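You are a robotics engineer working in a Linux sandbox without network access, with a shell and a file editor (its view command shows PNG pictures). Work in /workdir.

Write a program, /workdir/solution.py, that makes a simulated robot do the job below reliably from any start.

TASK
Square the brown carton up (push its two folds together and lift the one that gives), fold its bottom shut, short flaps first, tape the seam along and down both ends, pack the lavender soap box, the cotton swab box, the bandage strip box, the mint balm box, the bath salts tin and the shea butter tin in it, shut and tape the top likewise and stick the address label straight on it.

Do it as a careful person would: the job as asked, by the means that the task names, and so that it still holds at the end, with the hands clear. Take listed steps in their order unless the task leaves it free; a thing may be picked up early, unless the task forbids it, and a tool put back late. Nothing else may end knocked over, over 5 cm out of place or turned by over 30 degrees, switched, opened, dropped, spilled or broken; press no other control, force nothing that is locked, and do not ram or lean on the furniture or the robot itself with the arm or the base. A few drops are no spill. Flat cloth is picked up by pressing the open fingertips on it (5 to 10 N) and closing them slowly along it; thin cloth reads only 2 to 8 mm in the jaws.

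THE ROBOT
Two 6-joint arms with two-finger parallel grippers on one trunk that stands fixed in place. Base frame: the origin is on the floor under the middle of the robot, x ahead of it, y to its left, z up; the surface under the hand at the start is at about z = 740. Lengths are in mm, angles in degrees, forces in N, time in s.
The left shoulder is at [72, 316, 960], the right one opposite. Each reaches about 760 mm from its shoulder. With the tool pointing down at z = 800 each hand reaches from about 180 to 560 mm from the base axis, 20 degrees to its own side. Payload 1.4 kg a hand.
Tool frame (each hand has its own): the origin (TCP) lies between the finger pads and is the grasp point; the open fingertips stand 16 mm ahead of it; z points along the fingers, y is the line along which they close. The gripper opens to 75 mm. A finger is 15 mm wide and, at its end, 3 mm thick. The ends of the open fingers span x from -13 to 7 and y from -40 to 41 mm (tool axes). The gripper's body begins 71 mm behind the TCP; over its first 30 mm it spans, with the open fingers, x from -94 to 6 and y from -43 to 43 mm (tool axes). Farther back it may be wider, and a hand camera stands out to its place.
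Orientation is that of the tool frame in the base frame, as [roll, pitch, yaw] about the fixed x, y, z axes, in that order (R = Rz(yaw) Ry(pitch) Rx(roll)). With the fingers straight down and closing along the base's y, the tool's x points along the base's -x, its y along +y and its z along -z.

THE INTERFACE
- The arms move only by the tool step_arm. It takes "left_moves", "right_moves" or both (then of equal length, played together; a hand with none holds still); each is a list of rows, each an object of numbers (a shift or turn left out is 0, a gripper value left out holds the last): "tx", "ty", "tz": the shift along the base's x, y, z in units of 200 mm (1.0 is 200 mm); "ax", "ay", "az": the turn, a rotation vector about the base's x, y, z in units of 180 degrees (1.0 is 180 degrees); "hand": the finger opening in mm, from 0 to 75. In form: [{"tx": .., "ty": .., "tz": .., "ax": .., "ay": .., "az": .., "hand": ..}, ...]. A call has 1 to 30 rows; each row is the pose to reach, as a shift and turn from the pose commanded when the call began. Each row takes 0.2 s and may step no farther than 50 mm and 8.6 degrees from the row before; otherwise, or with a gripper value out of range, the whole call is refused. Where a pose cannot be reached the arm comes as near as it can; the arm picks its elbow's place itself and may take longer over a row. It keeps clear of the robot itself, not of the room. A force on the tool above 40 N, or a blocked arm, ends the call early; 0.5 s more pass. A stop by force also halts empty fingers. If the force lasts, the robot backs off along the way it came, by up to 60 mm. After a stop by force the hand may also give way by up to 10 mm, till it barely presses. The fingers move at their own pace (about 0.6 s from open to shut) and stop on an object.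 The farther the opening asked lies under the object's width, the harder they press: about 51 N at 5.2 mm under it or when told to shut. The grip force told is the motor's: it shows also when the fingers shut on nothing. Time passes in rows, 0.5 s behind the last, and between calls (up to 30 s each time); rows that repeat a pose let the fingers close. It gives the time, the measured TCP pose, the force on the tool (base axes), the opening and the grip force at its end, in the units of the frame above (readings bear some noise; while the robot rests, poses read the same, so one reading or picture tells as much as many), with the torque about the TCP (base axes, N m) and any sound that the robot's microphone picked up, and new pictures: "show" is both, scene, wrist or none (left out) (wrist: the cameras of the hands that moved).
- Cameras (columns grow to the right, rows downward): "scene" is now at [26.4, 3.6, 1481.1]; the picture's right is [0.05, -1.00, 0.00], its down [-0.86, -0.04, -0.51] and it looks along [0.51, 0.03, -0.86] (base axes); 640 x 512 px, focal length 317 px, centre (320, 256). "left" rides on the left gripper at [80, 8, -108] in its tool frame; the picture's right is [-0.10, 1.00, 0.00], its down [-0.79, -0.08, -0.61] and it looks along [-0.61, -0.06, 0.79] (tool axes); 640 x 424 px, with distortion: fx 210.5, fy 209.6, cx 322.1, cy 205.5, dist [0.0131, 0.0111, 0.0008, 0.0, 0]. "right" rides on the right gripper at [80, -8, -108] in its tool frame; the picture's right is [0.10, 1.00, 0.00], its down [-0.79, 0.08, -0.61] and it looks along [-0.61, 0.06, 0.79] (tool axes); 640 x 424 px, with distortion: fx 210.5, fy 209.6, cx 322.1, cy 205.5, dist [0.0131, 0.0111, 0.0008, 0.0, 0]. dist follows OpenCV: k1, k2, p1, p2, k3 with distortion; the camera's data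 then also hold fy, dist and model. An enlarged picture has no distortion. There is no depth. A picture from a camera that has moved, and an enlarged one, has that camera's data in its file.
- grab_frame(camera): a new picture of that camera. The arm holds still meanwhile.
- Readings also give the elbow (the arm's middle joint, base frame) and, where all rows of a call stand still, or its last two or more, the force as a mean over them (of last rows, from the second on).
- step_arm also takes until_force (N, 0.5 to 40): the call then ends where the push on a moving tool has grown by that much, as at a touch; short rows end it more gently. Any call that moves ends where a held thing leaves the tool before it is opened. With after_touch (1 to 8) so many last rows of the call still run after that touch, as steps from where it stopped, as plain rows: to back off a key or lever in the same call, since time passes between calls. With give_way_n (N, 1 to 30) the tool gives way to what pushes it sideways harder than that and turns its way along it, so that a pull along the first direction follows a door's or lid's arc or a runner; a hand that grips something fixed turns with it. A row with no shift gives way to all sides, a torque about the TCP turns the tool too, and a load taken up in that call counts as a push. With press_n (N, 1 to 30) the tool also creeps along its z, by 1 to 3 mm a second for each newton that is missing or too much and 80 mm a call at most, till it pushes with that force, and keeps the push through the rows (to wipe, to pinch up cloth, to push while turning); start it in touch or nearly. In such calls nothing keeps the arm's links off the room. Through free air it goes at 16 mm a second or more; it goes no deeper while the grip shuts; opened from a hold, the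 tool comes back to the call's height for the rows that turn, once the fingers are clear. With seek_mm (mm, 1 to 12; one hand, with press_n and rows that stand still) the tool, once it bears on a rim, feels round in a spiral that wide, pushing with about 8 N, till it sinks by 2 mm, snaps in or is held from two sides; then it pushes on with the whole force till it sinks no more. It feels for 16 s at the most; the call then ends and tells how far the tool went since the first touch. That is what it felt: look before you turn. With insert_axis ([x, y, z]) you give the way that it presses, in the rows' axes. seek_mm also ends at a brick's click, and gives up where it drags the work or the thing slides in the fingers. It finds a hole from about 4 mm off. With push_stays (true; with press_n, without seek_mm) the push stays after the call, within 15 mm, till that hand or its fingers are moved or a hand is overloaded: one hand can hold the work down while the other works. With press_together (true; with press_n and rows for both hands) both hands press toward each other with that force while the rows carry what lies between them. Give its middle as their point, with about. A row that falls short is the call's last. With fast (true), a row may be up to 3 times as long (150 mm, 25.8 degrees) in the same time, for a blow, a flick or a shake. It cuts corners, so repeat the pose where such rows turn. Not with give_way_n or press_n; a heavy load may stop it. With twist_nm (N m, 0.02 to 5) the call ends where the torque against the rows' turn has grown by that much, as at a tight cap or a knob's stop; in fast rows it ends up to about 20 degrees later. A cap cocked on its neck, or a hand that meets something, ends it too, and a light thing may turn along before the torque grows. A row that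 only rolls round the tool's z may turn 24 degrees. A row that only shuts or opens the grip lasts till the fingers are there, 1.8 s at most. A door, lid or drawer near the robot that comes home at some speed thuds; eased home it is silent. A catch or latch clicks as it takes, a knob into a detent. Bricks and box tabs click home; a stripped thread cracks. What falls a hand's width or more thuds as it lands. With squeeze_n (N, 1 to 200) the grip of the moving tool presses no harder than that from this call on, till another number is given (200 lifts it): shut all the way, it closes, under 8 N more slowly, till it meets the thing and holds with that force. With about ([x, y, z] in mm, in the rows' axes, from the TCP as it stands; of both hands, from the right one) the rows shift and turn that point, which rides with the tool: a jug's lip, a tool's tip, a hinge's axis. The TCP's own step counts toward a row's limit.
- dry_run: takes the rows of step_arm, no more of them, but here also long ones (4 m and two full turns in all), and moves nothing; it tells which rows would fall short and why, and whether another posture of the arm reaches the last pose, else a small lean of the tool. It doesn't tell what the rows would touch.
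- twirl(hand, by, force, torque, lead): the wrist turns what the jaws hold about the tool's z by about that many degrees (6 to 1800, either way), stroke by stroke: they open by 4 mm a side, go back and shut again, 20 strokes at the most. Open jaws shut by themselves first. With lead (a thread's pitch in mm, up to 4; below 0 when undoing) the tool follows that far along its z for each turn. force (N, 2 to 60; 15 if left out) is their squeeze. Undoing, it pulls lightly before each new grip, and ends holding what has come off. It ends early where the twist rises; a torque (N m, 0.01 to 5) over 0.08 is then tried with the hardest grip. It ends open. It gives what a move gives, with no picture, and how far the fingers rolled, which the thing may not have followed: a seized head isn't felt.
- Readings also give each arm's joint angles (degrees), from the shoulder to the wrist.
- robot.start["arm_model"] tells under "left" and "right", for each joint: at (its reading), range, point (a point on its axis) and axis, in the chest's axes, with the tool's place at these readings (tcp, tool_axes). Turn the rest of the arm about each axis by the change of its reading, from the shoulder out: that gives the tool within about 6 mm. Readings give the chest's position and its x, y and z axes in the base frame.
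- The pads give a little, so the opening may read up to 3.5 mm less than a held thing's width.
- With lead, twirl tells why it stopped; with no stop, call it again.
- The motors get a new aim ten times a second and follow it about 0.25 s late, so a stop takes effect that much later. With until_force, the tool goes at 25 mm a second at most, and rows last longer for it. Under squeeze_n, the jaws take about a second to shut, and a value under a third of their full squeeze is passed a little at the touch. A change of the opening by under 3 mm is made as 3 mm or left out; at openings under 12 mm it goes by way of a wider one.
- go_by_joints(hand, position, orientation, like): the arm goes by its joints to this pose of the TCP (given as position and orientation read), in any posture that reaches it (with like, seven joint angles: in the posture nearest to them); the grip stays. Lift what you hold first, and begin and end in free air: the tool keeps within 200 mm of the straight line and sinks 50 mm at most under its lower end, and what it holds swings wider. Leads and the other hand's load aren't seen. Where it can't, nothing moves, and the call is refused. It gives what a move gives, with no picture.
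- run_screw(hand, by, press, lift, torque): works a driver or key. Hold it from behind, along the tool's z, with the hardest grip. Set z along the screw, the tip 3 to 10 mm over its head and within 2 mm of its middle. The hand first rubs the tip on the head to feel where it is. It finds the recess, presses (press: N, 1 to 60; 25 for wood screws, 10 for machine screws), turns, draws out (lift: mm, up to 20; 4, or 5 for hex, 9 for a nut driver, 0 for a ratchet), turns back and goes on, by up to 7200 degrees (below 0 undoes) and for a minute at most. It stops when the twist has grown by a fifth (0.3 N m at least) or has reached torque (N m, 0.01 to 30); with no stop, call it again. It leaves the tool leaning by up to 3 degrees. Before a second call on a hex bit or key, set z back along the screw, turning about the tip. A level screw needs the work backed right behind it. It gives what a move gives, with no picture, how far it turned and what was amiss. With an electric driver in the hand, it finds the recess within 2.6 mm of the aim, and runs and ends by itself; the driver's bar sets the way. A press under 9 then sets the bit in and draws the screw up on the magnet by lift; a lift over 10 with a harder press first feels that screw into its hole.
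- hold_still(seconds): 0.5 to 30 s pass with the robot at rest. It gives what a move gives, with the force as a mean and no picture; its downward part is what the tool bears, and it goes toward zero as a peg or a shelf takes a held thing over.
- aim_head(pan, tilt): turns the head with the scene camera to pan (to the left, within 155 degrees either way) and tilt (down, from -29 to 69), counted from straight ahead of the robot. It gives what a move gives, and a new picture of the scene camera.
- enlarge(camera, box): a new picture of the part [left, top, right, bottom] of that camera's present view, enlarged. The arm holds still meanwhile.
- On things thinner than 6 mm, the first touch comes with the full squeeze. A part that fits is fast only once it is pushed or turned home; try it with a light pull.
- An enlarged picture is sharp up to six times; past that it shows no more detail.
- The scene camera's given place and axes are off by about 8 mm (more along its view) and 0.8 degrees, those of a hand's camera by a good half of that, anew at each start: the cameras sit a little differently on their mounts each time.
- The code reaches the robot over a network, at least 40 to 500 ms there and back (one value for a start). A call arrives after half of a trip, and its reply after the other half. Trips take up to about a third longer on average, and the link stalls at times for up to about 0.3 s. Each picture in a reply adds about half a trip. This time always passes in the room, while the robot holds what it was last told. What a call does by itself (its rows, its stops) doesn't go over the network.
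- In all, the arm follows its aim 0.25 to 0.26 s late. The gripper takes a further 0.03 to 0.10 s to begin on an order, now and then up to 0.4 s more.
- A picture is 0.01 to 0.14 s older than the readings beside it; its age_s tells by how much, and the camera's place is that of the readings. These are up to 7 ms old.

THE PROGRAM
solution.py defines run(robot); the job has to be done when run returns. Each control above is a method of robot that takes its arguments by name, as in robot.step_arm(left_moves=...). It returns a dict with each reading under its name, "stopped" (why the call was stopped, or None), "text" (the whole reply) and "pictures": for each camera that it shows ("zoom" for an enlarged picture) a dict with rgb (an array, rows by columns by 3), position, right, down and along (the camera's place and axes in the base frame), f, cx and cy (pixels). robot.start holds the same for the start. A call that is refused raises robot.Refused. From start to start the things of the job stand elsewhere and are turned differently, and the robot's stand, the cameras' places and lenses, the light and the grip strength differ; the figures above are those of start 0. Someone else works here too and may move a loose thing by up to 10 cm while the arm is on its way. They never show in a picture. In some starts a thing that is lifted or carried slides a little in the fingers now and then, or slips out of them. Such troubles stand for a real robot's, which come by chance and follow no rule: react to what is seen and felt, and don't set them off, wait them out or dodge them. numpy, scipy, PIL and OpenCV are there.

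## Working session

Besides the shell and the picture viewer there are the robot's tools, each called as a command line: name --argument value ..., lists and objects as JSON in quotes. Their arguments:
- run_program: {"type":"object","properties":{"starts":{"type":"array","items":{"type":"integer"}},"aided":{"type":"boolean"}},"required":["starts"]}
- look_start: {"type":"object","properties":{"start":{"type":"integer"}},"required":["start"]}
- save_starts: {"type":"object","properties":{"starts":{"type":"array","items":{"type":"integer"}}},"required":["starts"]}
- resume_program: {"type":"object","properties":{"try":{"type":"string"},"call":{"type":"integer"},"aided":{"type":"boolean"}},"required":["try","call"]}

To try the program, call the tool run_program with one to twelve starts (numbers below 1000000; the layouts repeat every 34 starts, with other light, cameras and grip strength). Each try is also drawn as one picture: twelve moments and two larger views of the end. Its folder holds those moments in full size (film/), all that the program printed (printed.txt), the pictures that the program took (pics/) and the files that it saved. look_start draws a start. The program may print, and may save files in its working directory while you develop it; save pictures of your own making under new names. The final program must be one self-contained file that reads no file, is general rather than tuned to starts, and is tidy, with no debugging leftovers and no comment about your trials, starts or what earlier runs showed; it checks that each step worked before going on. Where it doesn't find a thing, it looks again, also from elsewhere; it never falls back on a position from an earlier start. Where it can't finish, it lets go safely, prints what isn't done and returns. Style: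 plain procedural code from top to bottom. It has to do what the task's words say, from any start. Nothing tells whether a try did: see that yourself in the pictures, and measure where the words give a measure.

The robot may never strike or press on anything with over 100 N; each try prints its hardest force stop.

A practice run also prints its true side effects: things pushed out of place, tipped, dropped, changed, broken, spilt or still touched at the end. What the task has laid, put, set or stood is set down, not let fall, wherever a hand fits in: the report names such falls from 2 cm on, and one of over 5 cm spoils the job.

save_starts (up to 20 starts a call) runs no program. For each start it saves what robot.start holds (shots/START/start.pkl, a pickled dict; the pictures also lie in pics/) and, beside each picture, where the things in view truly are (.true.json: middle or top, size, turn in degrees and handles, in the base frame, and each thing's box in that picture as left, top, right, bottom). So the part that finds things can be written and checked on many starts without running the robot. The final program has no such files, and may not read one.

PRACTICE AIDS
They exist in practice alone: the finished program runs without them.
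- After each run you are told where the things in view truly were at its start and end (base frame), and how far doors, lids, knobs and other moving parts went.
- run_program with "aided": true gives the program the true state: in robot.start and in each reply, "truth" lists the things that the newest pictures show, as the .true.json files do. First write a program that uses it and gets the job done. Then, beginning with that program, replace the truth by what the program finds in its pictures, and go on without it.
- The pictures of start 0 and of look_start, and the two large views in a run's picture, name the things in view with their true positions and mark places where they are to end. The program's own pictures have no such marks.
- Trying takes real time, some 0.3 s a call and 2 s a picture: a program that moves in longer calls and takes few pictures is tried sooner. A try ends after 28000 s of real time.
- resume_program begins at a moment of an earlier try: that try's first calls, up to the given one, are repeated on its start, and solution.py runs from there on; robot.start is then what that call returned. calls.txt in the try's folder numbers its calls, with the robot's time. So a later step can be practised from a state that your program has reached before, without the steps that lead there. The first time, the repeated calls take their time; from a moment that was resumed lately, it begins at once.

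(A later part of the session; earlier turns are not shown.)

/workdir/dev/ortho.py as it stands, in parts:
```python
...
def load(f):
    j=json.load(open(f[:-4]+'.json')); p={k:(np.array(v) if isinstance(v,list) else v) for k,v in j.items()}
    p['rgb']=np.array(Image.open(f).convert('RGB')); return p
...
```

View /workdir/pics/m.png

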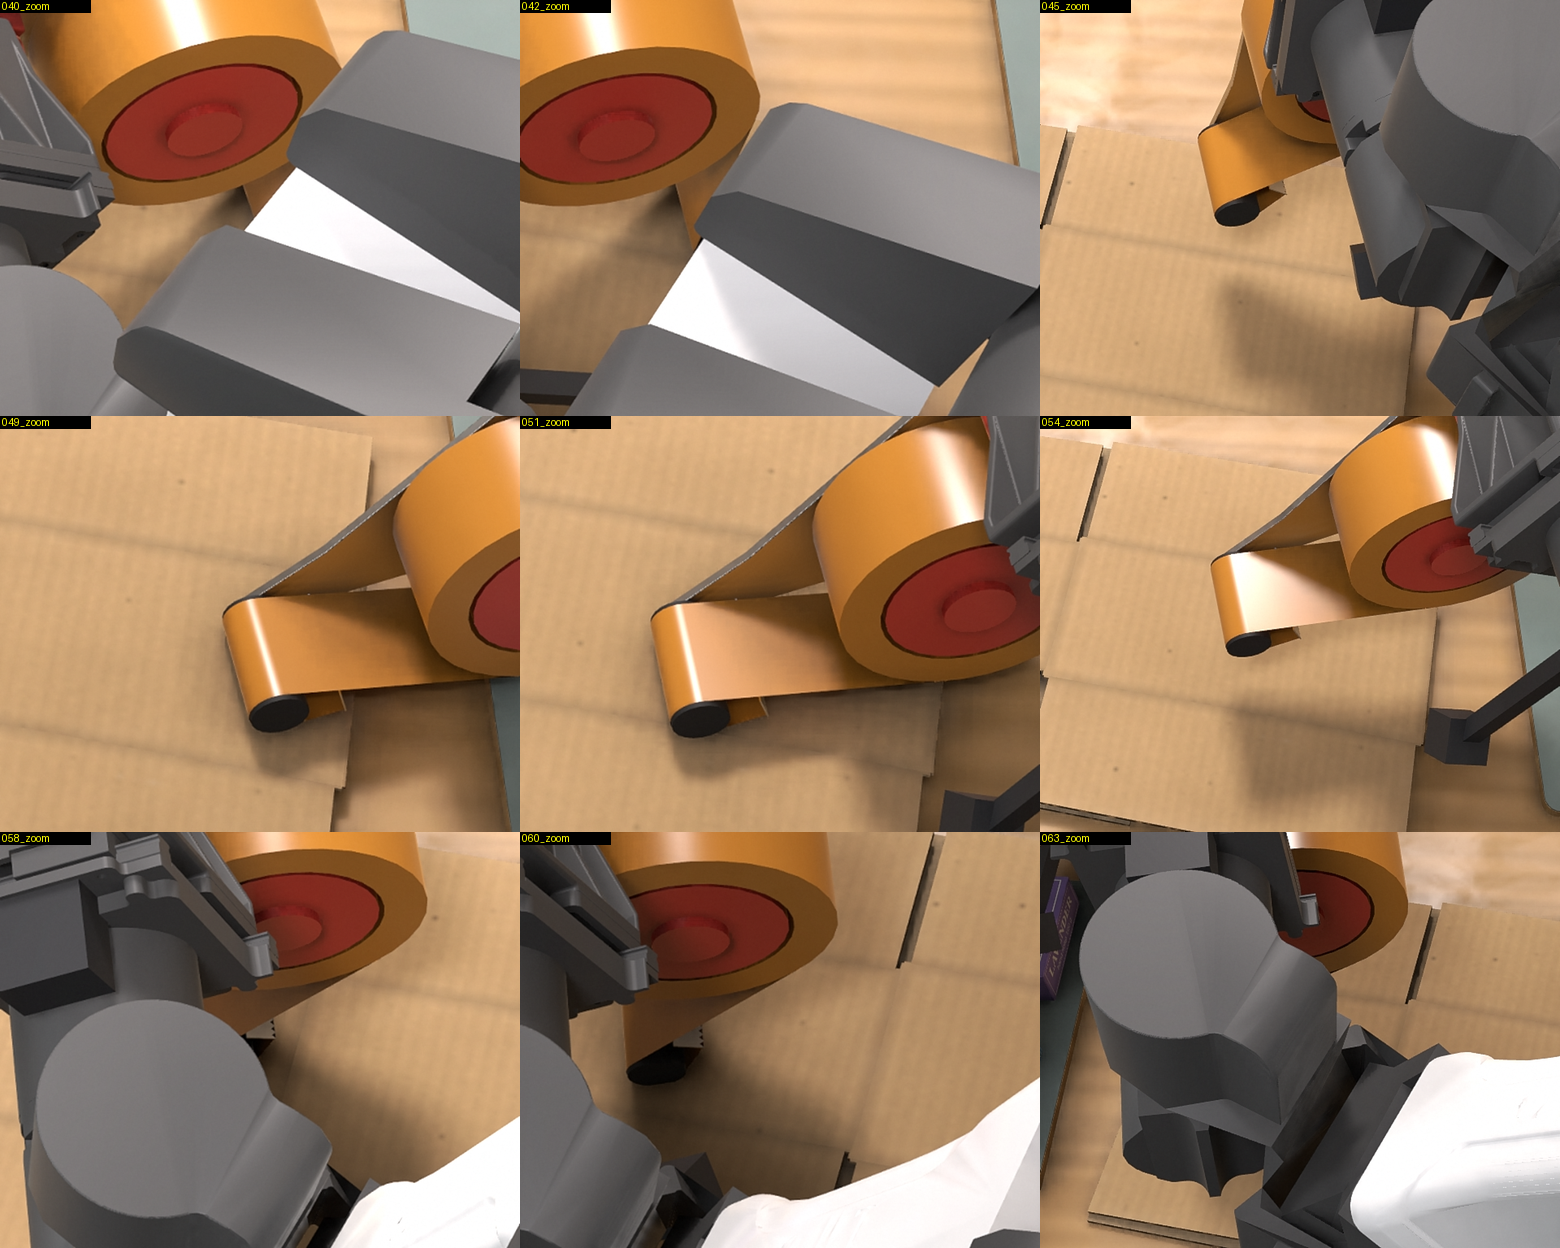

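```bash
cd /workdir; ls dev runs; cat dev/kin.py dev/motion.py dev/dbg.py dev/gun.py dev/mk.sh dev/v.sh
```

```text
dev:
dbg.py
e1.py
e2.py
e3.py
e4.py
e5.py
gs.py
gun.py
kin.py
mk.sh
mont.py
motion.py
ortho.py
v.sh

runs:
003_start0
004_start0
005_start0
006_start0
007_start0
008_start0
009_start0
010_start0
011_start0
012_start0
013_start0
014_start0
015_start0
import numpy as np
import cv2
from scipy.spatial.transform import Rotation
from scipy.optimize import least_squares

TABLE = 740.0
X, Y, Z = np.eye(3)
SIDE = {'left': 1.0, 'right': -1.0}


def vec(*a):
    return np.array(a, float)


def unit(v):
    v = np.asarray(v, float)
    return v / np.linalg.norm(v)


def rot(axis, deg):
    return Rotation.from_rotvec(unit(axis) * np.radians(deg)).as_matrix()


def rotvec(R):
    return np.degrees(Rotation.from_matrix(R).as_rotvec())


def from_rotvec(v):
    return Rotation.from_rotvec(np.radians(v)).as_matrix()


def from_rpy(a):
    return Rotation.from_euler('xyz', a, degrees=True).as_matrix()


def to_rpy(R):
    return Rotation.from_matrix(R).as_euler('xyz', degrees=True)


def tool_axes(z, x):
    """Tool orientation with the fingers along z and the camera side toward x."""
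    z = unit(z)
    x = unit(np.asarray(x, float) - z * np.dot(x, z))
    return np.column_stack([x, np.cross(z, x), z])


DOWN = tool_axes(-Z, -X)
LO = vec(-148, -88, 2, -88, 2, -118)
HI = vec(173, 118, 175, 88, 178, 118)
SHOULDER_OUT, UPPER, FORE, FORE_OFF, WRIST, HAND, TCP_OFF = 20.0, 264.0, 245.0, 60.0, 73.7, 166.5, 43.5


def chain(hand, q):
    """Shoulder, elbow, the two wrist joints, TCP and tool axes for six joint angles."""
    s = SIDE[hand]
    R = rot(Z, -s * q[0])
    sh = vec(60, 300 * s, 960) + R @ vec(SHOULDER_OUT, 0, 0)
    R = R @ rot(Y, q[1])
    el = sh + R @ vec(0, 0, UPPER)
    R = R @ rot(Y, q[2])
    w1 = el + R @ vec(-FORE_OFF, 0, FORE)
    R = R @ rot(Y, q[3])
    w2 = w1 + R @ vec(0, 0, WRIST)
    R = R @ rot(X, -s * (q[4] - 90)) @ rot(Z, -s * q[5])
    return sh, el, w1, w2, w2 + R @ vec(TCP_OFF, 0, HAND), R


def solve_arm(hand, p, R):
    """Joint angles for a TCP pose and the least distance to a joint limit in degrees (below 0: out of reach)."""
    s = SIDE[hand]
    w2 = p - R @ vec(TCP_OFF, 0, HAND) - vec(60, 300 * s, 960)
    az = np.degrees(np.arctan2(w2[1], w2[0]))
    A = rot(Z, -az) @ R
    side = -np.degrees(np.arcsin(np.clip(A[1, 2], -1, 1)))
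    pitch = np.degrees(np.arctan2(A[0, 2], A[2, 2]))
    if pitch < -45:
        pitch += 360
    B = (rot(Y, pitch) @ rot(X, side)).T @ A
    roll = np.degrees(np.arctan2(B[1, 0], B[0, 0]))
    r = np.hypot(w2[0], w2[1]) - SHOULDER_OUT - WRIST * np.sin(np.radians(pitch))
    h = w2[2] - WRIST * np.cos(np.radians(pitch))
    fore, d = np.hypot(FORE, FORE_OFF), np.hypot(r, h)
    c = (d * d - UPPER ** 2 - fore ** 2) / (2 * UPPER * fore)
    bend = np.arccos(np.clip(c, -1, 1))
    q2 = np.degrees(np.arctan2(r, h) - np.arctan2(fore * np.sin(bend), UPPER + fore * np.cos(bend)))
    q3 = np.degrees(bend + np.arctan2(FORE_OFF, FORE))
    q = vec(-s * az, q2, q3, pitch - q2 - q3, 90 - s * side, -s * roll)
    return q, min(np.min(q - LO), np.min(HI - q), (UPPER + fore - 6 - d) / 1.5)


def margin(hand, target):
    return solve_arm(hand, *target)[1]


def eased(hand, target, spare=1.5):
    """The pose with the least change of the tool's lean or roll that the arm can reach."""
    p, R = target
    if margin(hand, target) >= spare:
        return target
    q = solve_arm(hand, p, R)[0]
    R = R @ rot(Z, SIDE[hand] * (q[5] - np.clip(q[5], LO[5] + spare + 1, HI[5] - spare - 1)))
    axis = np.cross(unit((p - vec(60, 300 * SIDE[hand], 0)) * vec(1, 1, 0)), Z)
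    for lean in np.arange(0, 70, 0.5):
        for sign in (1, -1):
            if margin(hand, (p, rot(axis, sign * lean) @ R)) >= spare:
                return p, rot(axis, sign * lean) @ R
    return target
state = {'cmd': {}, 'grip': {}, 'now': None}


def pose(hand):
    """The TCP pose as the motors read it."""
    now = state['now']
    return np.array(now[hand + '_position'], float), from_rpy(now[hand + '_orientation'])


def force(hand):
    return np.array(state['now'][hand + '_wrist_force'], float)


def gap(hand):
    return float(state['now'][hand + '_finger_gap'])


def begin(robot):
    state['now'] = robot.start
    for hand in SIDE:
        state['cmd'][hand] = pose(hand)
        state['grip'][hand] = gap(hand)


def between(a, b, t):
    return a[0] + (b[0] - a[0]) * t, from_rotvec(rotvec(b[1] @ a[1].T) * t) @ a[1]


def steps(a, b, mm, deg):
    return max(np.linalg.norm(b[0] - a[0]) / mm, np.linalg.norm(rotvec(b[1] @ a[1].T)) / deg)


def play(robot, rows, grips=None, **options):
    """Sends absolute poses, a list for each hand, in calls of 30 rows at most."""
    n = len(next(iter(rows.values())))
    for hand, opening in (grips or {}).items():
        state['grip'][hand] = opening
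    for first in range(0, n, 30):
        moves = {}
        for hand, poses in rows.items():
            p0, R0 = state['cmd'][hand]
            moves[hand + '_moves'] = []
            for p, R in poses[first:first + 30]:
                t, a = (p - p0) / 200, rotvec(R @ R0.T) / 180
                row = dict(zip(('tx', 'ty', 'tz', 'ax', 'ay', 'az'), map(float, (*t, *a))))
                if grips and hand in grips:
                    row['hand'] = float(grips[hand])
                moves[hand + '_moves'].append(row)
        now = state['now'] = robot.step_arm(**moves, **options)
        now['stopped'] = now['stopped'] or next((k + ': ' + str(now[k]) for k in now if 'out of reach' in k), None)
        for hand, poses in rows.items():
            state['cmd'][hand] = pose(hand) if now['stopped'] else poses[first:first + 30][-1]
        if now['stopped']:
            break
    return now['stopped']


def move(robot, left=None, right=None, mm=35.0, deg=7.0, rest=0, grips=None, **options):
    """Moves one hand or both along lists of poses; the lists of two hands are played in step."""
    ways = {h: [state['cmd'][h]] + [eased(h, t) for t in (w if isinstance(w, list) else [w])]
            for h, w in (('left', left), ('right', right)) if w is not None}
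    legs = max(len(w) for w in ways.values()) - 1
    ways = {h: w + w[-1:] * (legs + 1 - len(w)) for h, w in ways.items()}
    length = np.cumsum([0] + [max(1e-3, *(steps(w[i], w[i + 1], mm, deg) for w in ways.values())) for i in range(legs)])
    n = int(np.ceil(length[-1]))
    rows = {h: [] for h in ways}
    for u in np.interp(np.arange(1, n + 1) / n * length[-1], length, np.arange(legs + 1)):
        i = min(int(u), legs - 1)
        for h, w in ways.items():
            rows[h].append(eased(h, between(w[i], w[i + 1], u - i), 1.0))
    return play(robot, {h: r + r[-1:] * rest for h, r in rows.items()}, grips, **options)


def grip(robot, hand, opening, **options):
    return play(robot, {hand: [state['cmd'][hand]] * 2}, {hand: opening}, **options)
import json, pickle
from PIL import Image
_n = [0]


def truth(o=None):
    o = o or max((state["now"], state.get("seen", state["now"])), key=lambda r: r.get("t", 1e9) if "truth" in r else -1)
    t = o.get('truth', [])
    return {x['name'].replace('brown carton ', ''): x for x in (t['things'] if isinstance(t, dict) else t)}


def report(tag='', hands=('left', 'right')):
    n = state['now']
    s = f"[{n['t']:.1f}] {tag}"
    for h in hands:
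        p, R = pose(h); c = state['cmd'][h]
        s += f" | {h[0]} p{p.round(0)} e{(p - c[0]).round(0)} a{rotvec(R @ c[1].T).round(0)} F{force(h).round(0)} g{gap(h):.0f}"
    if n['stopped']:
        s += ' STOP ' + str(n['stopped'])
    for k in n:
        if 'sound' in k or 'heard' in k: s += f' {k}={n[k]}'
    print(s)


def carton_truth(o=None):
    T = truth(o)
    c = T.get('brown carton')
    s = '' if c is None else f"c{c['centre']} y{c['yaw']} t{c['tilt']} sz{c['size']} "
    for k, v in T.items():
        if 'now' in v:
            s += ''.join(w[0] for w in k.split()) + f"={v['now']:.0f} "
    print('   T:', s)
    return T


def project(pic, P):
    d = np.atleast_2d(P) - pic['position']
    z = d @ pic['along']
    return np.column_stack([pic['cx'] + pic['f'] * (d @ pic['right']) / z, pic['cy'] + pic['f'] * (d @ pic['down']) / z])


def zoom(robot, P, half=150, camera='scene'):
    pic = state['scene']
    u, v = project(pic, P)[0]
    w = half * pic['f'] / ((P - pic['position']) @ pic['along'])
    u = np.clip(u, w, 640 - w); v = np.clip(v, .8 * w, 512 - .8 * w)
    o = robot.enlarge(camera=camera, box=[int(u - w), int(v - .8 * w), int(u + w), int(v + .8 * w)])
    state["seen"] = o
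    return o


def head(robot, pan, tilt):
    state['now'] = robot.aim_head(pan=pan, tilt=tilt)
    state['scene'] = state['now']['pictures']['scene']


def tip_pose(tip, R, off=(0, 0, 16)):
    return tip - R @ vec(*off), R
ROLLER = vec(235, -34, 0)
def gun_grip(gx, flip, gz=-4):
    return vec(gx, 0, gz), tool_axes(-Z, X if flip else -X)
def gun_axes(d, lean):
    gx = -Z * np.cos(np.radians(lean)) - d * np.sin(np.radians(lean)); gz = np.cross(Z, d)
    return np.column_stack([gx, np.cross(gz, gx), gz])
def hand_for(roller, G, g):
    return roller + G @ (g[0] - ROLLER), G @ g[1]
def at(origin, G, g, up=0):
    return origin + G @ g[0] + up * Z, G @ g[1]
def up(t, h):
    return t[0] + h * Z, t[1]
#!/bin/bash
cd /workdir/dev; cat kin.py motion.py dbg.py "$@" > ../solution.py; python3 -m py_compile ../solution.py
#!/bin/bash
# v.sh cols width [glob] : montage of the last run's zooms
cd /workdir; d=$(ls -dt runs/* | head -1); echo $d; python3 dev/mont.py $1 $2 $(ls $d/pics/*${3:-zoom}.png | tail -${4:-12})
```

```bash
cd /workdir; cat dev/e3.py; cat dev/e5.py; cat runs/010_start0/calls.txt | cut -c1-150 | tail -40
```

```text
def run(robot):
    begin(robot)
    T = truth()
    c = vec(*T['brown carton']['centre']); c[2] = TABLE
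    u = rot(Z, T['brown carton']['yaw']) @ X; v = np.cross(Z, u)
    RL = rot(v, -35) @ tool_axes(-Z, -v)
    RR = rot(v, 15) @ tool_axes(-Z, -v)
    lf, rf = c - 124 * u, c + 274 * u
    move(robot, left=[tip_pose(lf + 200 * Z, RL), tip_pose(lf + 25 * Z, RL)], right=[tip_pose(rf + 200 * Z, RR), tip_pose(rf + 25 * Z, RR)], grips={'left': 0, 'right': 0}, rest=2)
    head(robot, 0, 58)
    move(robot, left=tip_pose(lf - 1 * Z, RL), right=tip_pose(rf + 0 * Z, RR), mm=8)
    report('down')
    move(robot, left=tip_pose(c - 110 * u - 1 * Z, RL), right=tip_pose(c + 258 * u + 1 * Z, RR), mm=4)
    report('pinch')
    zoom(robot, c + 75 * u + 40 * Z, 260); carton_truth()
    def arc(a, r=146):
        return tip_pose(c + 110 * u + r * (np.cos(np.radians(a)) * u + np.sin(np.radians(a)) * Z), RR)
    last = 0
    for a in (10, 25, 50, 90, 110):
        move(robot, right=[arc(b, 146 if b < 40 else 140) for b in np.linspace(last, a, 5)[1:]], mm=8); last = a
        report(f'arc {a}')
        zoom(robot, c + 75 * u + 40 * Z, 260); carton_truth()
    move(robot, right=[arc(b, 140) for b in (100, 90, 80, 70, 60)], mm=8)
    report('back')
    zoom(robot, c + 75 * u + 40 * Z, 260); carton_truth()
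    move(robot, right=[tip_pose(c + 270 * u + 150 * Z, RR)], mm=8)
    zoom(robot, c + 75 * u + 40 * Z, 260); carton_truth()
    state['now'] = robot.hold_still(seconds=10); carton_truth()
    zoom(robot, c + 75 * u + 40 * Z, 260); carton_truth()
def run(robot):
    begin(robot)
    head(robot, 0, 58)
    g2 = gun_grip(45, True)
    def see(tag, P, half=110):
        report(tag, ['right']); zoom(robot, P, half)
    RL = rot(X, -35) @ DOWN
    move(robot, left=[tip_pose(vec(530, 170, 900), RL), tip_pose(vec(530, 170, 770), RL)], grips={'left': 0})
    move(robot, left=tip_pose(vec(530, 170, 742), RL), mm=8)
    d = rot(Z, 100) @ X
    for lean, P, n in ((50, vec(470, -140, 765), 70), (-28, vec(400, -120, 765), 70), (20, vec(430, 70, 765), 70)):
        G = gun_axes(d, lean)
        move(robot, right=hand_for(P + 60 * Z, G, g2), mm=20, deg=5, rest=2); report('up', ['right'])
        move(robot, right=hand_for(P - 50 * Z, G, g2), mm=8, rest=2); see('pressed', P)
        move(robot, right=hand_for(P + n * d - 50 * Z, G, g2), mm=6, rest=2); see('drawn', P + 30 * d)
        move(robot, right=hand_for(P + (n + 20) * d + 50 * Z, gun_axes(d, min(lean, 0)), g2), mm=8, deg=4, rest=2); see('lift', P + 40 * d + 20 * Z, 150)
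8 12.9 s step_arm
9 13.2 s enlarge
10 15.6 s step_arm
11 15.8 s enlarge
12 19.2 s step_arm
13 19.5 s enlarge
14 21.7 s step_arm
15 21.9 s enlarge
16 25.9 s step_arm
17 26.1 s enlarge
18 29.4 s step_arm
19 29.6 s enlarge
20 40.5 s hold_still
21 40.7 s enlarge
22 42.1 s aim_head
23 43.9 s step_arm
24 46.1 s step_arm
25 47.3 s aim_head
26 49.6 s step_arm
27 54.3 s step_arm
28 54.5 s enlarge
29 56.1 s step_arm
30 56.3 s enlarge
31 58.8 s step_arm
32 59.0 s enlarge
33 61.1 s step_arm
34 61.4 s enlarge
35 65.8 s step_arm
36 66.1 s enlarge
37 69.5 s step_arm
38 72.8 s step_arm
39 73.0 s enlarge
40 78.2 s step_arm
41 78.4 s enlarge
42 81.8 s step_arm
43 86.4 s step_arm
44 86.6 s enlarge
45 88.2 s step_arm
46 88.4 s enlarge
47 94.9 s step_arm
```

View /workdir/start0/pics/000_scene.png

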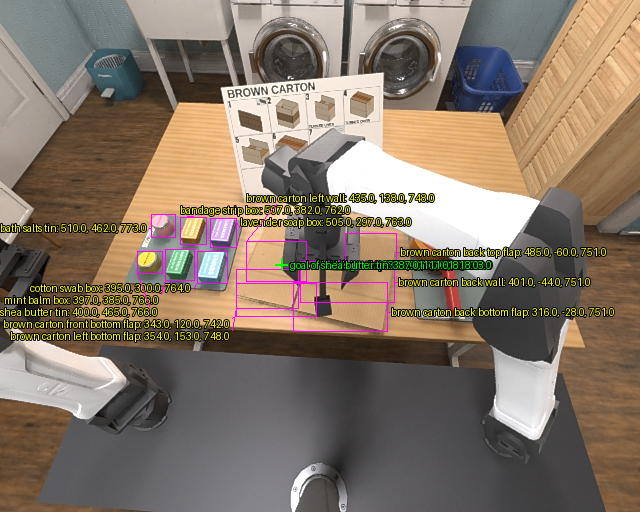

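```bash
cd /workdir; ls pics | head -50; ls runs/003_start0/pics | head -60; ls shots/0 shots/0/pics; python3 -c "
import json;d=json.load(open('shots/0/pics/000_scene.true.json'));
d=d['things'] if isinstance(d,dict) else d
for x in d: print(x)"
```

```text
m.png
000_left.json
000_left.png
000_right.json
000_right.png
000_scene.json
000_scene.png
002_scene.json
002_scene.png
003_zoom.json
003_zoom.png
004_zoom.json
004_zoom.png
005_zoom.json
005_zoom.png
006_zoom.json
006_zoom.png
007_zoom.json
007_zoom.png
008_zoom.json
008_zoom.png
shots/0:
pics
start.pkl

shots/0/pics:
000_left.json
000_left.png
000_left.true.json
000_right.json
000_right.png
000_right.true.json
000_scene.json
000_scene.png
000_scene.true.json
{'name': 'brown carton', 'centre': [428.0, 104.0, 742.0], 'size': [220.0, 96.0, 4.0], 'yaw': -101.0, 'tilt': 0, 'foot_top_z': [740.0, 743.0]}
{'name': 'lavender soap box', 'centre': [505.0, 297.0, 763.0], 'size': [75.0, 50.0, 28.0], 'yaw': 178.0, 'tilt': 0, 'foot_top_z': [749.0, 777.0], 'box': [210, 218, 236, 247]}
{'name': 'brown carton inside', 'top': [387.0, 111.0, 818.0], 'size': [208.0, 138.0], 'yaw': -101.0}
{'name': 'cotton swab box', 'centre': [395.0, 300.0, 764.0], 'size': [75.0, 50.0, 30.0], 'yaw': 178.0, 'tilt': 0, 'foot_top_z': [749.0, 779.0], 'box': [197, 251, 227, 283]}
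{'name': 'bandage strip box', 'centre': [507.0, 382.0, 762.0], 'size': [70.0, 45.0, 26.0], 'yaw': 178.0, 'tilt': 0, 'foot_top_z': [749.0, 775.0], 'box': [180, 217, 206, 244]}
{'name': 'mint balm box', 'centre': [397.0, 385.0, 766.0], 'size': [70.0, 40.0, 34.0], 'yaw': 178.0, 'tilt': 0, 'foot_top_z': [749.0, 783.0], 'box': [165, 249, 194, 280]}
{'name': 'bath salts tin', 'centre': [510.0, 462.0, 773.0], 'size': [46.0, 46.0, 48.0], 'yaw': 178.0, 'tilt': 0, 'foot_top_z': [749.0, 797.0], 'box': [151, 214, 175, 237]}
{'name': 'shea butter tin', 'centre': [400.0, 465.0, 766.0], 'size': [50.0, 50.0, 34.0], 'yaw': 178.0, 'tilt': 0, 'foot_top_z': [749.0, 783.0], 'box': [137, 251, 162, 273]}
{'name': 'address label', 'centre': [480.0, -398.0, 824.0], 'size': [76.0, 114.0, 0.0], 'yaw': -90.0, 'tilt': 0, 'foot_top_z': [823.0, 825.0]}
{'name': 'brown carton back bottom flap', 'centre': [316.0, -28.0, 751.0], 'handles': [[280.0, -57.0, 751.0]], 'moves': 'turns', 'axis': [-0.19, -0.98, 0.0], 'pivot': [353.0, -35.0, 751.0], 'now': 0.0, 'shut_open': [90.0, 0.0], 'box': [293, 282, 387, 331]}
{'name': 'brown carton right bottom flap', 'centre': [313.0, -63.0, 744.0], 'handles': [[288.0, -34.0, 744.0]], 'moves': 'turns', 'axis': [0.19, 0.98, -0.03], 'pivot': [351.0, -70.0, 744.0], 'now': -0.0, 'shut_open': [90.0, 0.0]}
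{'name': 'brown carton front bottom flap', 'centre': [343.0, 120.0, 742.0], 'handles': [[321.0, 160.0, 742.0]], 'moves': 'turns', 'axis': [0.19, 0.98, 0.0], 'pivot': [381.0, 113.0, 742.0], 'now': 0.0, 'shut_open': [90.0, 0.0], 'box': [236, 283, 316, 316]}
{'name': 'brown carton back wall', 'centre': [401.0, -44.0, 751.0], 'moves': 'turns', 'axis': [-0.98, 0.19, 0.0], 'pivot': [380.0, -152.0, 749.0], 'now': 178.0, 'shut_open': [90.0, 0.0], 'box': [300, 261, 394, 302]}
{'name': 'brown carton left bottom flap', 'centre': [354.0, 153.0, 748.0], 'handles': [[320.0, 135.0, 749.0]], 'moves': 'turns', 'axis': [-0.19, -0.98, 0.03], 'pivot': [391.0, 146.0, 748.0], 'now': 0.0, 'shut_open': [90.0, 0.0], 'box': [236, 269, 298, 308]}
{'name': 'brown carton left wall', 'centre': [435.0, 138.0, 748.0], 'moves': 'turns', 'axis': [-0.98, 0.19, 0.0], 'pivot': [421.0, 64.0, 749.0], 'now': 2.0, 'shut_open': [90.0, 0.0], 'box': [246, 241, 306, 281]}
{'name': 'brown carton back top flap', 'centre': [485.0, -60.0, 751.0], 'handles': [[515.0, -65.0, 751.0]], 'moves': 'turns', 'axis': [0.19, 0.98, 0.0], 'pivot': [448.0, -53.0, 751.0], 'now': 0.0, 'shut_open': [90.0, 0.0], 'box': [345, 233, 396, 267]}
```

```bash
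cd /workdir; python3 dev/mont.py 3 600 runs/003_start0/pics/00[3-8]_zoom.png; cat dev/mont.py
```

```text
import sys,glob
from PIL import Image, ImageDraw
# mont.py cols width files...
cols=int(sys.argv[1]); w=int(sys.argv[2]); fs=sys.argv[3:]
ims=[Image.open(f).convert('RGB') for f in fs]
h=max(int(m.height*w/m.width) for m in ims)
W=Image.new('RGB',(cols*w,((len(ims)+cols-1)//cols)*h))
for i,(m,f) in enumerate(zip(ims,fs)):
    m=m.resize((w,int(m.height*w/m.width)),Image.LANCZOS); d=ImageDraw.Draw(m); d.rectangle([0,0,90,12],fill='black'); d.text((2,0),f.split('/')[-1][:-4],fill='yellow')
    W.paste(m,((i%cols)*w,(i//cols)*h))
W.save('/workdir/pics/m.png')
```

View /workdir/pics/m.png

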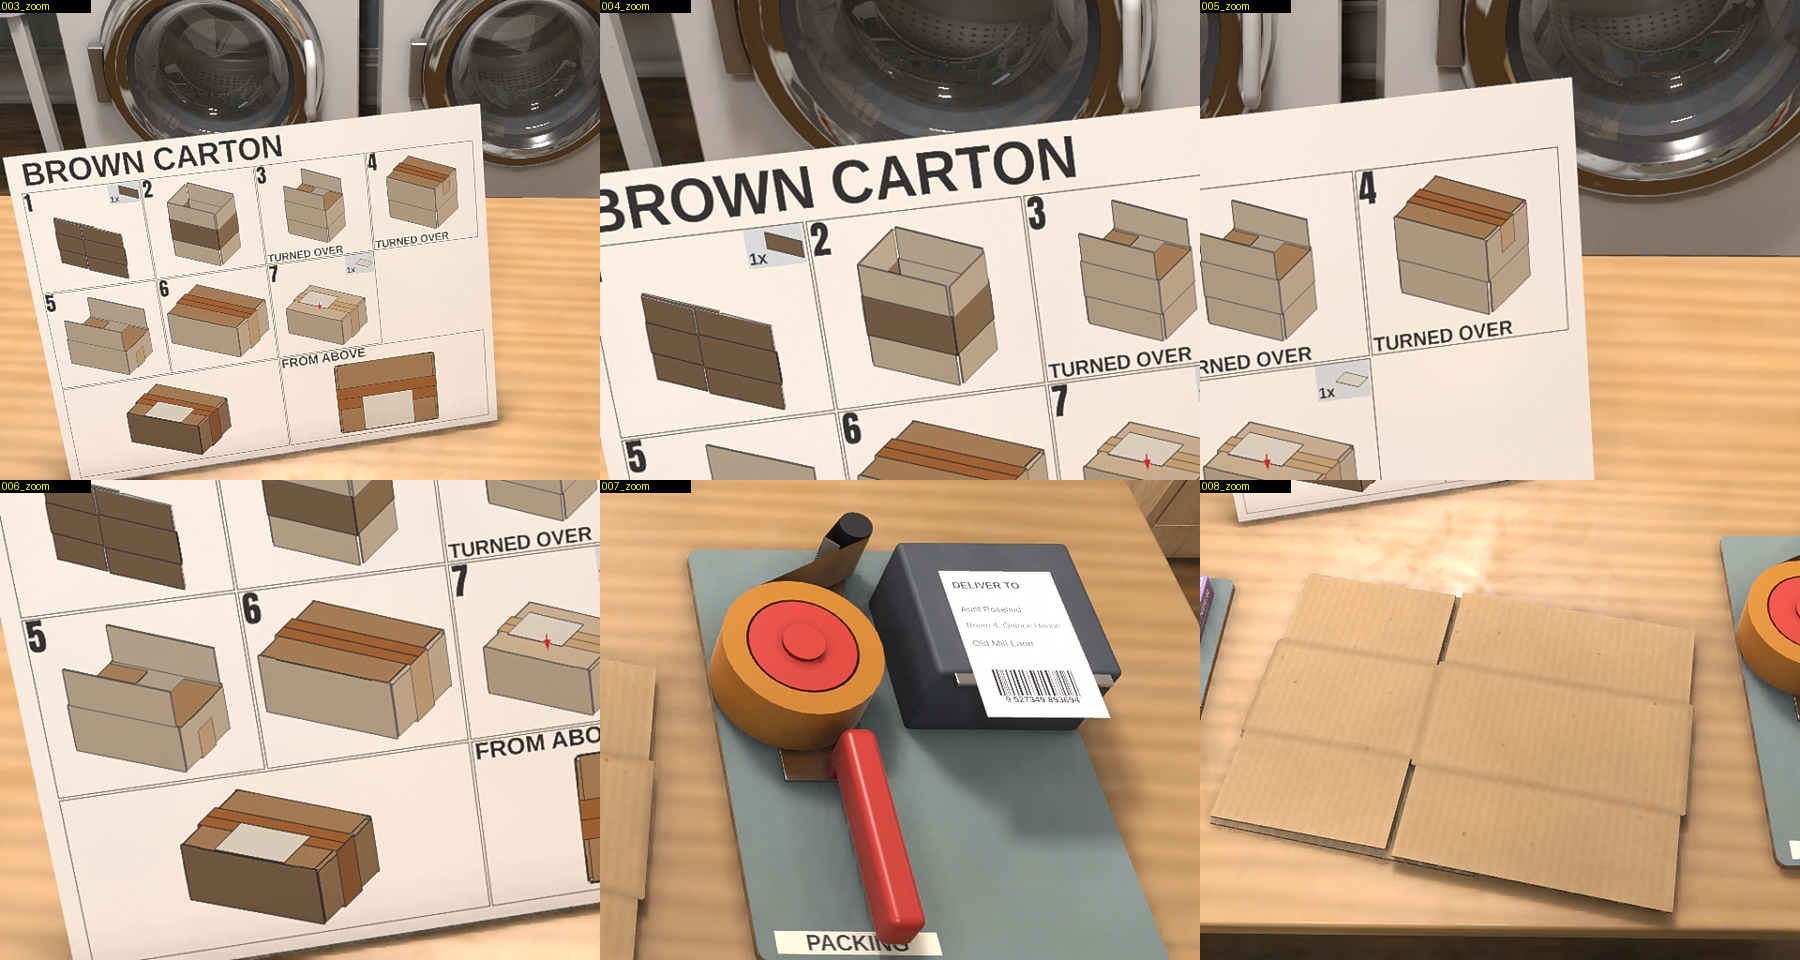

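```bash
cd /workdir; cat dev/gs.py | head -40; cat dev/ortho.py; cat > dev/lay.py <<'E'
import json,numpy as np,glob
for s in range(34):
    T={}
    for f in glob.glob(f'shots/{s}/pics/*.true.json'):
        d=json.load(open(f)); d=d['things'] if isinstance(d,dict) else d
        for x in d: T[x['name']]=x
    c=T['brown carton']; l=T.get('address label')
    it=np.array([v['centre'][:2] for k,v in T.items() if k.endswith(('box','tin'))])
    a=np.radians(c['yaw']); u=np.array([np.cos(a),np.sin(a)])
    m=np.array(c['centre'][:2])+75*u
    print(s,'mid',m.round(0),c['yaw'],'label',l and l['centre'][:2],l and l['yaw'],'items n',len(it),'x',it[:,0].min(),it[:,0].max(),'y',it[:,1].min(),it[:,1].max(), 'gap',l and it[:,1].min()-l['centre'][1])
E
python3 dev/lay.py
```

```text
import sys; sys.path.insert(0,'/workdir/dev')
from kin import *
ROLLER=vec(235,-34,0)
def grip_frame(alpha, gx, flip=False):
    a=np.radians(alpha)
    R=tool_axes(vec(np.sin(a),0,-np.cos(a)), vec(-np.cos(a),0,-np.sin(a))*(-1 if flip else 1))
    return vec(gx,0,0),R
def gun_axes(d,lean):
    # lean: 0 gun vertical, positive: handle leans toward the travel direction d (phi=-lean on top)
    gx=-Z*np.cos(np.radians(lean))-d*np.sin(np.radians(lean)); gz=np.cross(Z,d)
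    return np.column_stack([gx,np.cross(gz,gx),gz])
def hand_for(roller,G,grip):
    return roller+G@(grip[0]-ROLLER),G@grip[1]
if __name__=='__main__':
  for hand in ('right','left'):
   for flip in (False,True):
    for alpha in (0,20,40,60):
      g=grip_frame(alpha,30 if alpha<30 else 45,flip)
      for top in (911,840):
        best=[]
        for az in range(-180,180,10):
          d=rot(Z,az)@X
          for cx in (370,420,470,520):
            for cy in (-50,0,50,100,150):
              c=vec(cx,cy,top)
              path=[(c-122*d-45*Z,0),(c-118*d+8*Z,5),(c+12*Z,30),(c+118*d+8*Z,60),(c+122*d-50*Z,65)]
              m=[margin(hand,hand_for(p,gun_axes(d,l),g)) for p,l in path]
              best.append((round(min(m)),az,cx,cy,[round(x) for x in m]))
        best.sort(reverse=True); print(hand,flip,alpha,top,best[0])
import sys,json,numpy as np,cv2
from PIL import Image
def load(f):
    j=json.load(open(f[:-4]+'.json')); p={k:(np.array(v) if isinstance(v,list) else v) for k,v in j.items()}
    p['rgb']=np.array(Image.open(f).convert('RGB')); return p
def ortho(p,z,x0,x1,y0,y1,s=2,grid=20):
    xs=np.arange(x1,x0,-1/s); ys=np.arange(y1,y0,-1/s)
    P=np.stack([*np.meshgrid(xs,ys,indexing='ij'),np.full((len(xs),len(ys)),z)],-1)-p['position']
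    d=P@p['along']; u=p['cx']+p['f']*(P@p['right'])/d-.5; v=p['cy']+p.get('fy',p['f'])*(P@p['down'])/d-.5
    im=cv2.remap(p['rgb'],u.astype('f4'),v.astype('f4'),cv2.INTER_LINEAR).copy()
    for x in range(int(np.ceil(x0/grid))*grid,x1,grid):
        r=int((x1-x)*s); cv2.putText(im,str(x),(0,r),0,.35,(0,0,255)); im[min(r,len(xs)-1),::6]=(0,255,255)
    for y in range(int(np.ceil(y0/grid))*grid,y1,grid):
        c=int((y1-y)*s); cv2.putText(im,str(y),(c-12,10),0,.35,(0,0,255)); im[::6,min(c,len(ys)-1)]=(0,255,255)
    return im
if __name__=='__main__':
    a=sys.argv; Image.fromarray(ortho(load(a[1]),*map(int,a[2:]))).save('/workdir/pics/m.png')
0 mid [414.  30.] -101.0 label [480.0, -398.0] -90.0 items n 6 x 395.0 510.0 y 297.0 465.0 gap 695.0
1 mid [471.  10.] -90.0 label [530.0, -398.0] -90.0 items n 6 x 535.0 724.0 y 373.0 523.0 gap 771.0
2 mid [364. -22.] -82.0 label [430.0, -448.0] -90.0 items n 6 x 400.0 598.0 y 283.0 467.0 gap 731.0
3 mid [380.  -4.] -81.0 label [464.0, -433.0] -86.0 items n 6 x 374.0 546.0 y 326.0 447.0 gap 759.0
4 mid [438. -25.] -67.0 label [530.0, -498.0] -90.0 items n 6 x 428.0 620.0 y 270.0 429.0 gap 768.0
5 mid [401. -48.] -91.0 label [466.0, -440.0] -87.0 items n 6 x 342.0 531.0 y 224.0 422.0 gap 664.0
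6 mid [414. -47.] -101.0 label [430.0, -448.0] -90.0 items n 6 x 347.0 535.0 y 251.0 449.0 gap 699.0
7 mid [507. -16.] -96.0 label [530.0, -448.0] -90.0 items n 6 x 409.0 578.0 y 334.0 450.0 gap 782.0
8 mid [459.  26.] -107.0 label [480.0, -398.0] -90.0 items n 6 x 414.0 543.0 y 361.0 538.0 gap 759.0Traceback (most recent call last):
  File "/workdir/dev/lay.py", line 7, in <module>
    c=T['brown carton']; l=T.get('address label')
      ~^^^^^^^^^^^^^^^^
KeyError: 'brown carton'
```

```bash
cd /workdir; cat > dev/lay.py <<'E'
import json,numpy as np,glob
for s in range(9,34):
    T={}
    for f in glob.glob(f'shots/{s}/pics/*.true.json'):
        d=json.load(open(f)); d=d['things'] if isinstance(d,dict) else d
        for x in d: T[x['name']]=x
    c=T.get('brown carton'); l=T.get('address label')
    it=np.array([v['centre'][:2] for k,v in T.items() if k.endswith(('box','tin'))])
    if c is None: m=None; yaw=None
    else:
        yaw=c['yaw']; a=np.radians(yaw); u=np.array([np.cos(a),np.sin(a)]); m=(np.array(c['centre'][:2])+75*u).round(0)
    print(s,m,yaw,'lab',l and l['centre'][:2],l and l['yaw'],'n',len(it),'x',it[:,0].min(),it[:,0].max(),'y',it[:,1].min(),it[:,1].max())
E
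python3 dev/lay.py; python3 dev/mont.py 5 380 $(for s in 1 2 4 5 6 9 12 15 18 21 24 27 29 31 33; do echo shots/$s/pics/000_scene.png; done)
```

```text
9 None None lab [568.0, -371.0] -88.0 n 6 x 557.0 747.0 y 314.0 468.0
10 [365.  -7.] -87.0 lab [469.0, -420.0] -89.0 n 6 x 354.0 509.0 y 279.0 469.0
11 None None lab [561.0, -426.0] -88.0 n 6 x 425.0 617.0 y 313.0 473.0
12 [417.  39.] -91.0 lab [480.0, -348.0] -90.0 n 6 x 412.0 610.0 y 393.0 574.0
13 [370. -90.] -90.0 lab [430.0, -498.0] -90.0 n 6 x 368.0 564.0 y 212.0 405.0
14 [548. -11.] -66.0 lab [565.0, -434.0] -88.0 n 6 x 429.0 569.0 y 267.0 450.0
15 [393. -73.] -77.0 lab [418.0, -492.0] -87.0 n 6 x 419.0 568.0 y 242.0 430.0
16 [511.  62.] -78.0 lab [512.0, -378.0] -91.0 n 6 x 499.0 670.0 y 339.0 458.0
17 None None lab [464.0, -390.0] -88.0 n 6 x 346.0 522.0 y 386.0 512.0
18 [408. -59.] -90.0 lab [465.0, -442.0] -88.0 n 6 x 365.0 554.0 y 267.0 419.0
19 [392. -81.] -97.0 lab [411.0, -474.0] -93.0 n 6 x 388.0 586.0 y 218.0 397.0
20 [420.  91.] -82.0 lab [515.0, -350.0] -89.0 n 6 x 407.0 555.0 y 398.0 585.0
21 None None lab [515.0, -330.0] -86.0 n 6 x 383.0 581.0 y 345.0 525.0
22 [377.  85.] -98.0 lab [414.0, -377.0] -89.0 n 6 x 363.0 551.0 y 369.0 518.0
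23 [421.  60.] -90.0 lab [480.0, -348.0] -90.0 n 6 x 350.0 537.0 y 413.0 561.0
24 [403.  -9.] -71.0 lab [462.0, -427.0] -91.0 n 6 x 456.0 604.0 y 286.0 473.0
25 [ 325. -113.] -85.0 lab [430.0, -498.0] -90.0 n 6 x 360.0 485.0 y 195.0 369.0
26 None None lab [566.0, -317.0] -86.0 n 6 x 563.0 746.0 y 359.0 558.0
27 [498. -31.] -76.0 lab [520.0, -426.0] -87.0 n 6 x 474.0 615.0 y 294.0 477.0
28 [492. -50.] -97.0 lab [593.0, -451.0] -89.0 n 6 x 424.0 563.0 y 229.0 412.0
29 [464.  45.] -97.0 lab [580.0, -398.0] -90.0 n 6 x 454.0 622.0 y 336.0 451.0
30 [421. -90.] -90.0 lab [480.0, -498.0] -90.0 n 6 x 437.0 622.0 y 288.0 432.0
31 [498. -25.] -83.0 lab [565.0, -426.0] -90.0 n 6 x 446.0 630.0 y 294.0 436.0
32 [404.  81.] -85.0 lab [464.0, -380.0] -93.0 n 6 x 333.0 459.0 y 352.0 527.0
33 [465. -54.] -113.0 lab [530.0, -498.0] -90.0 n 6 x 478.0 674.0 y 218.0 389.0
```

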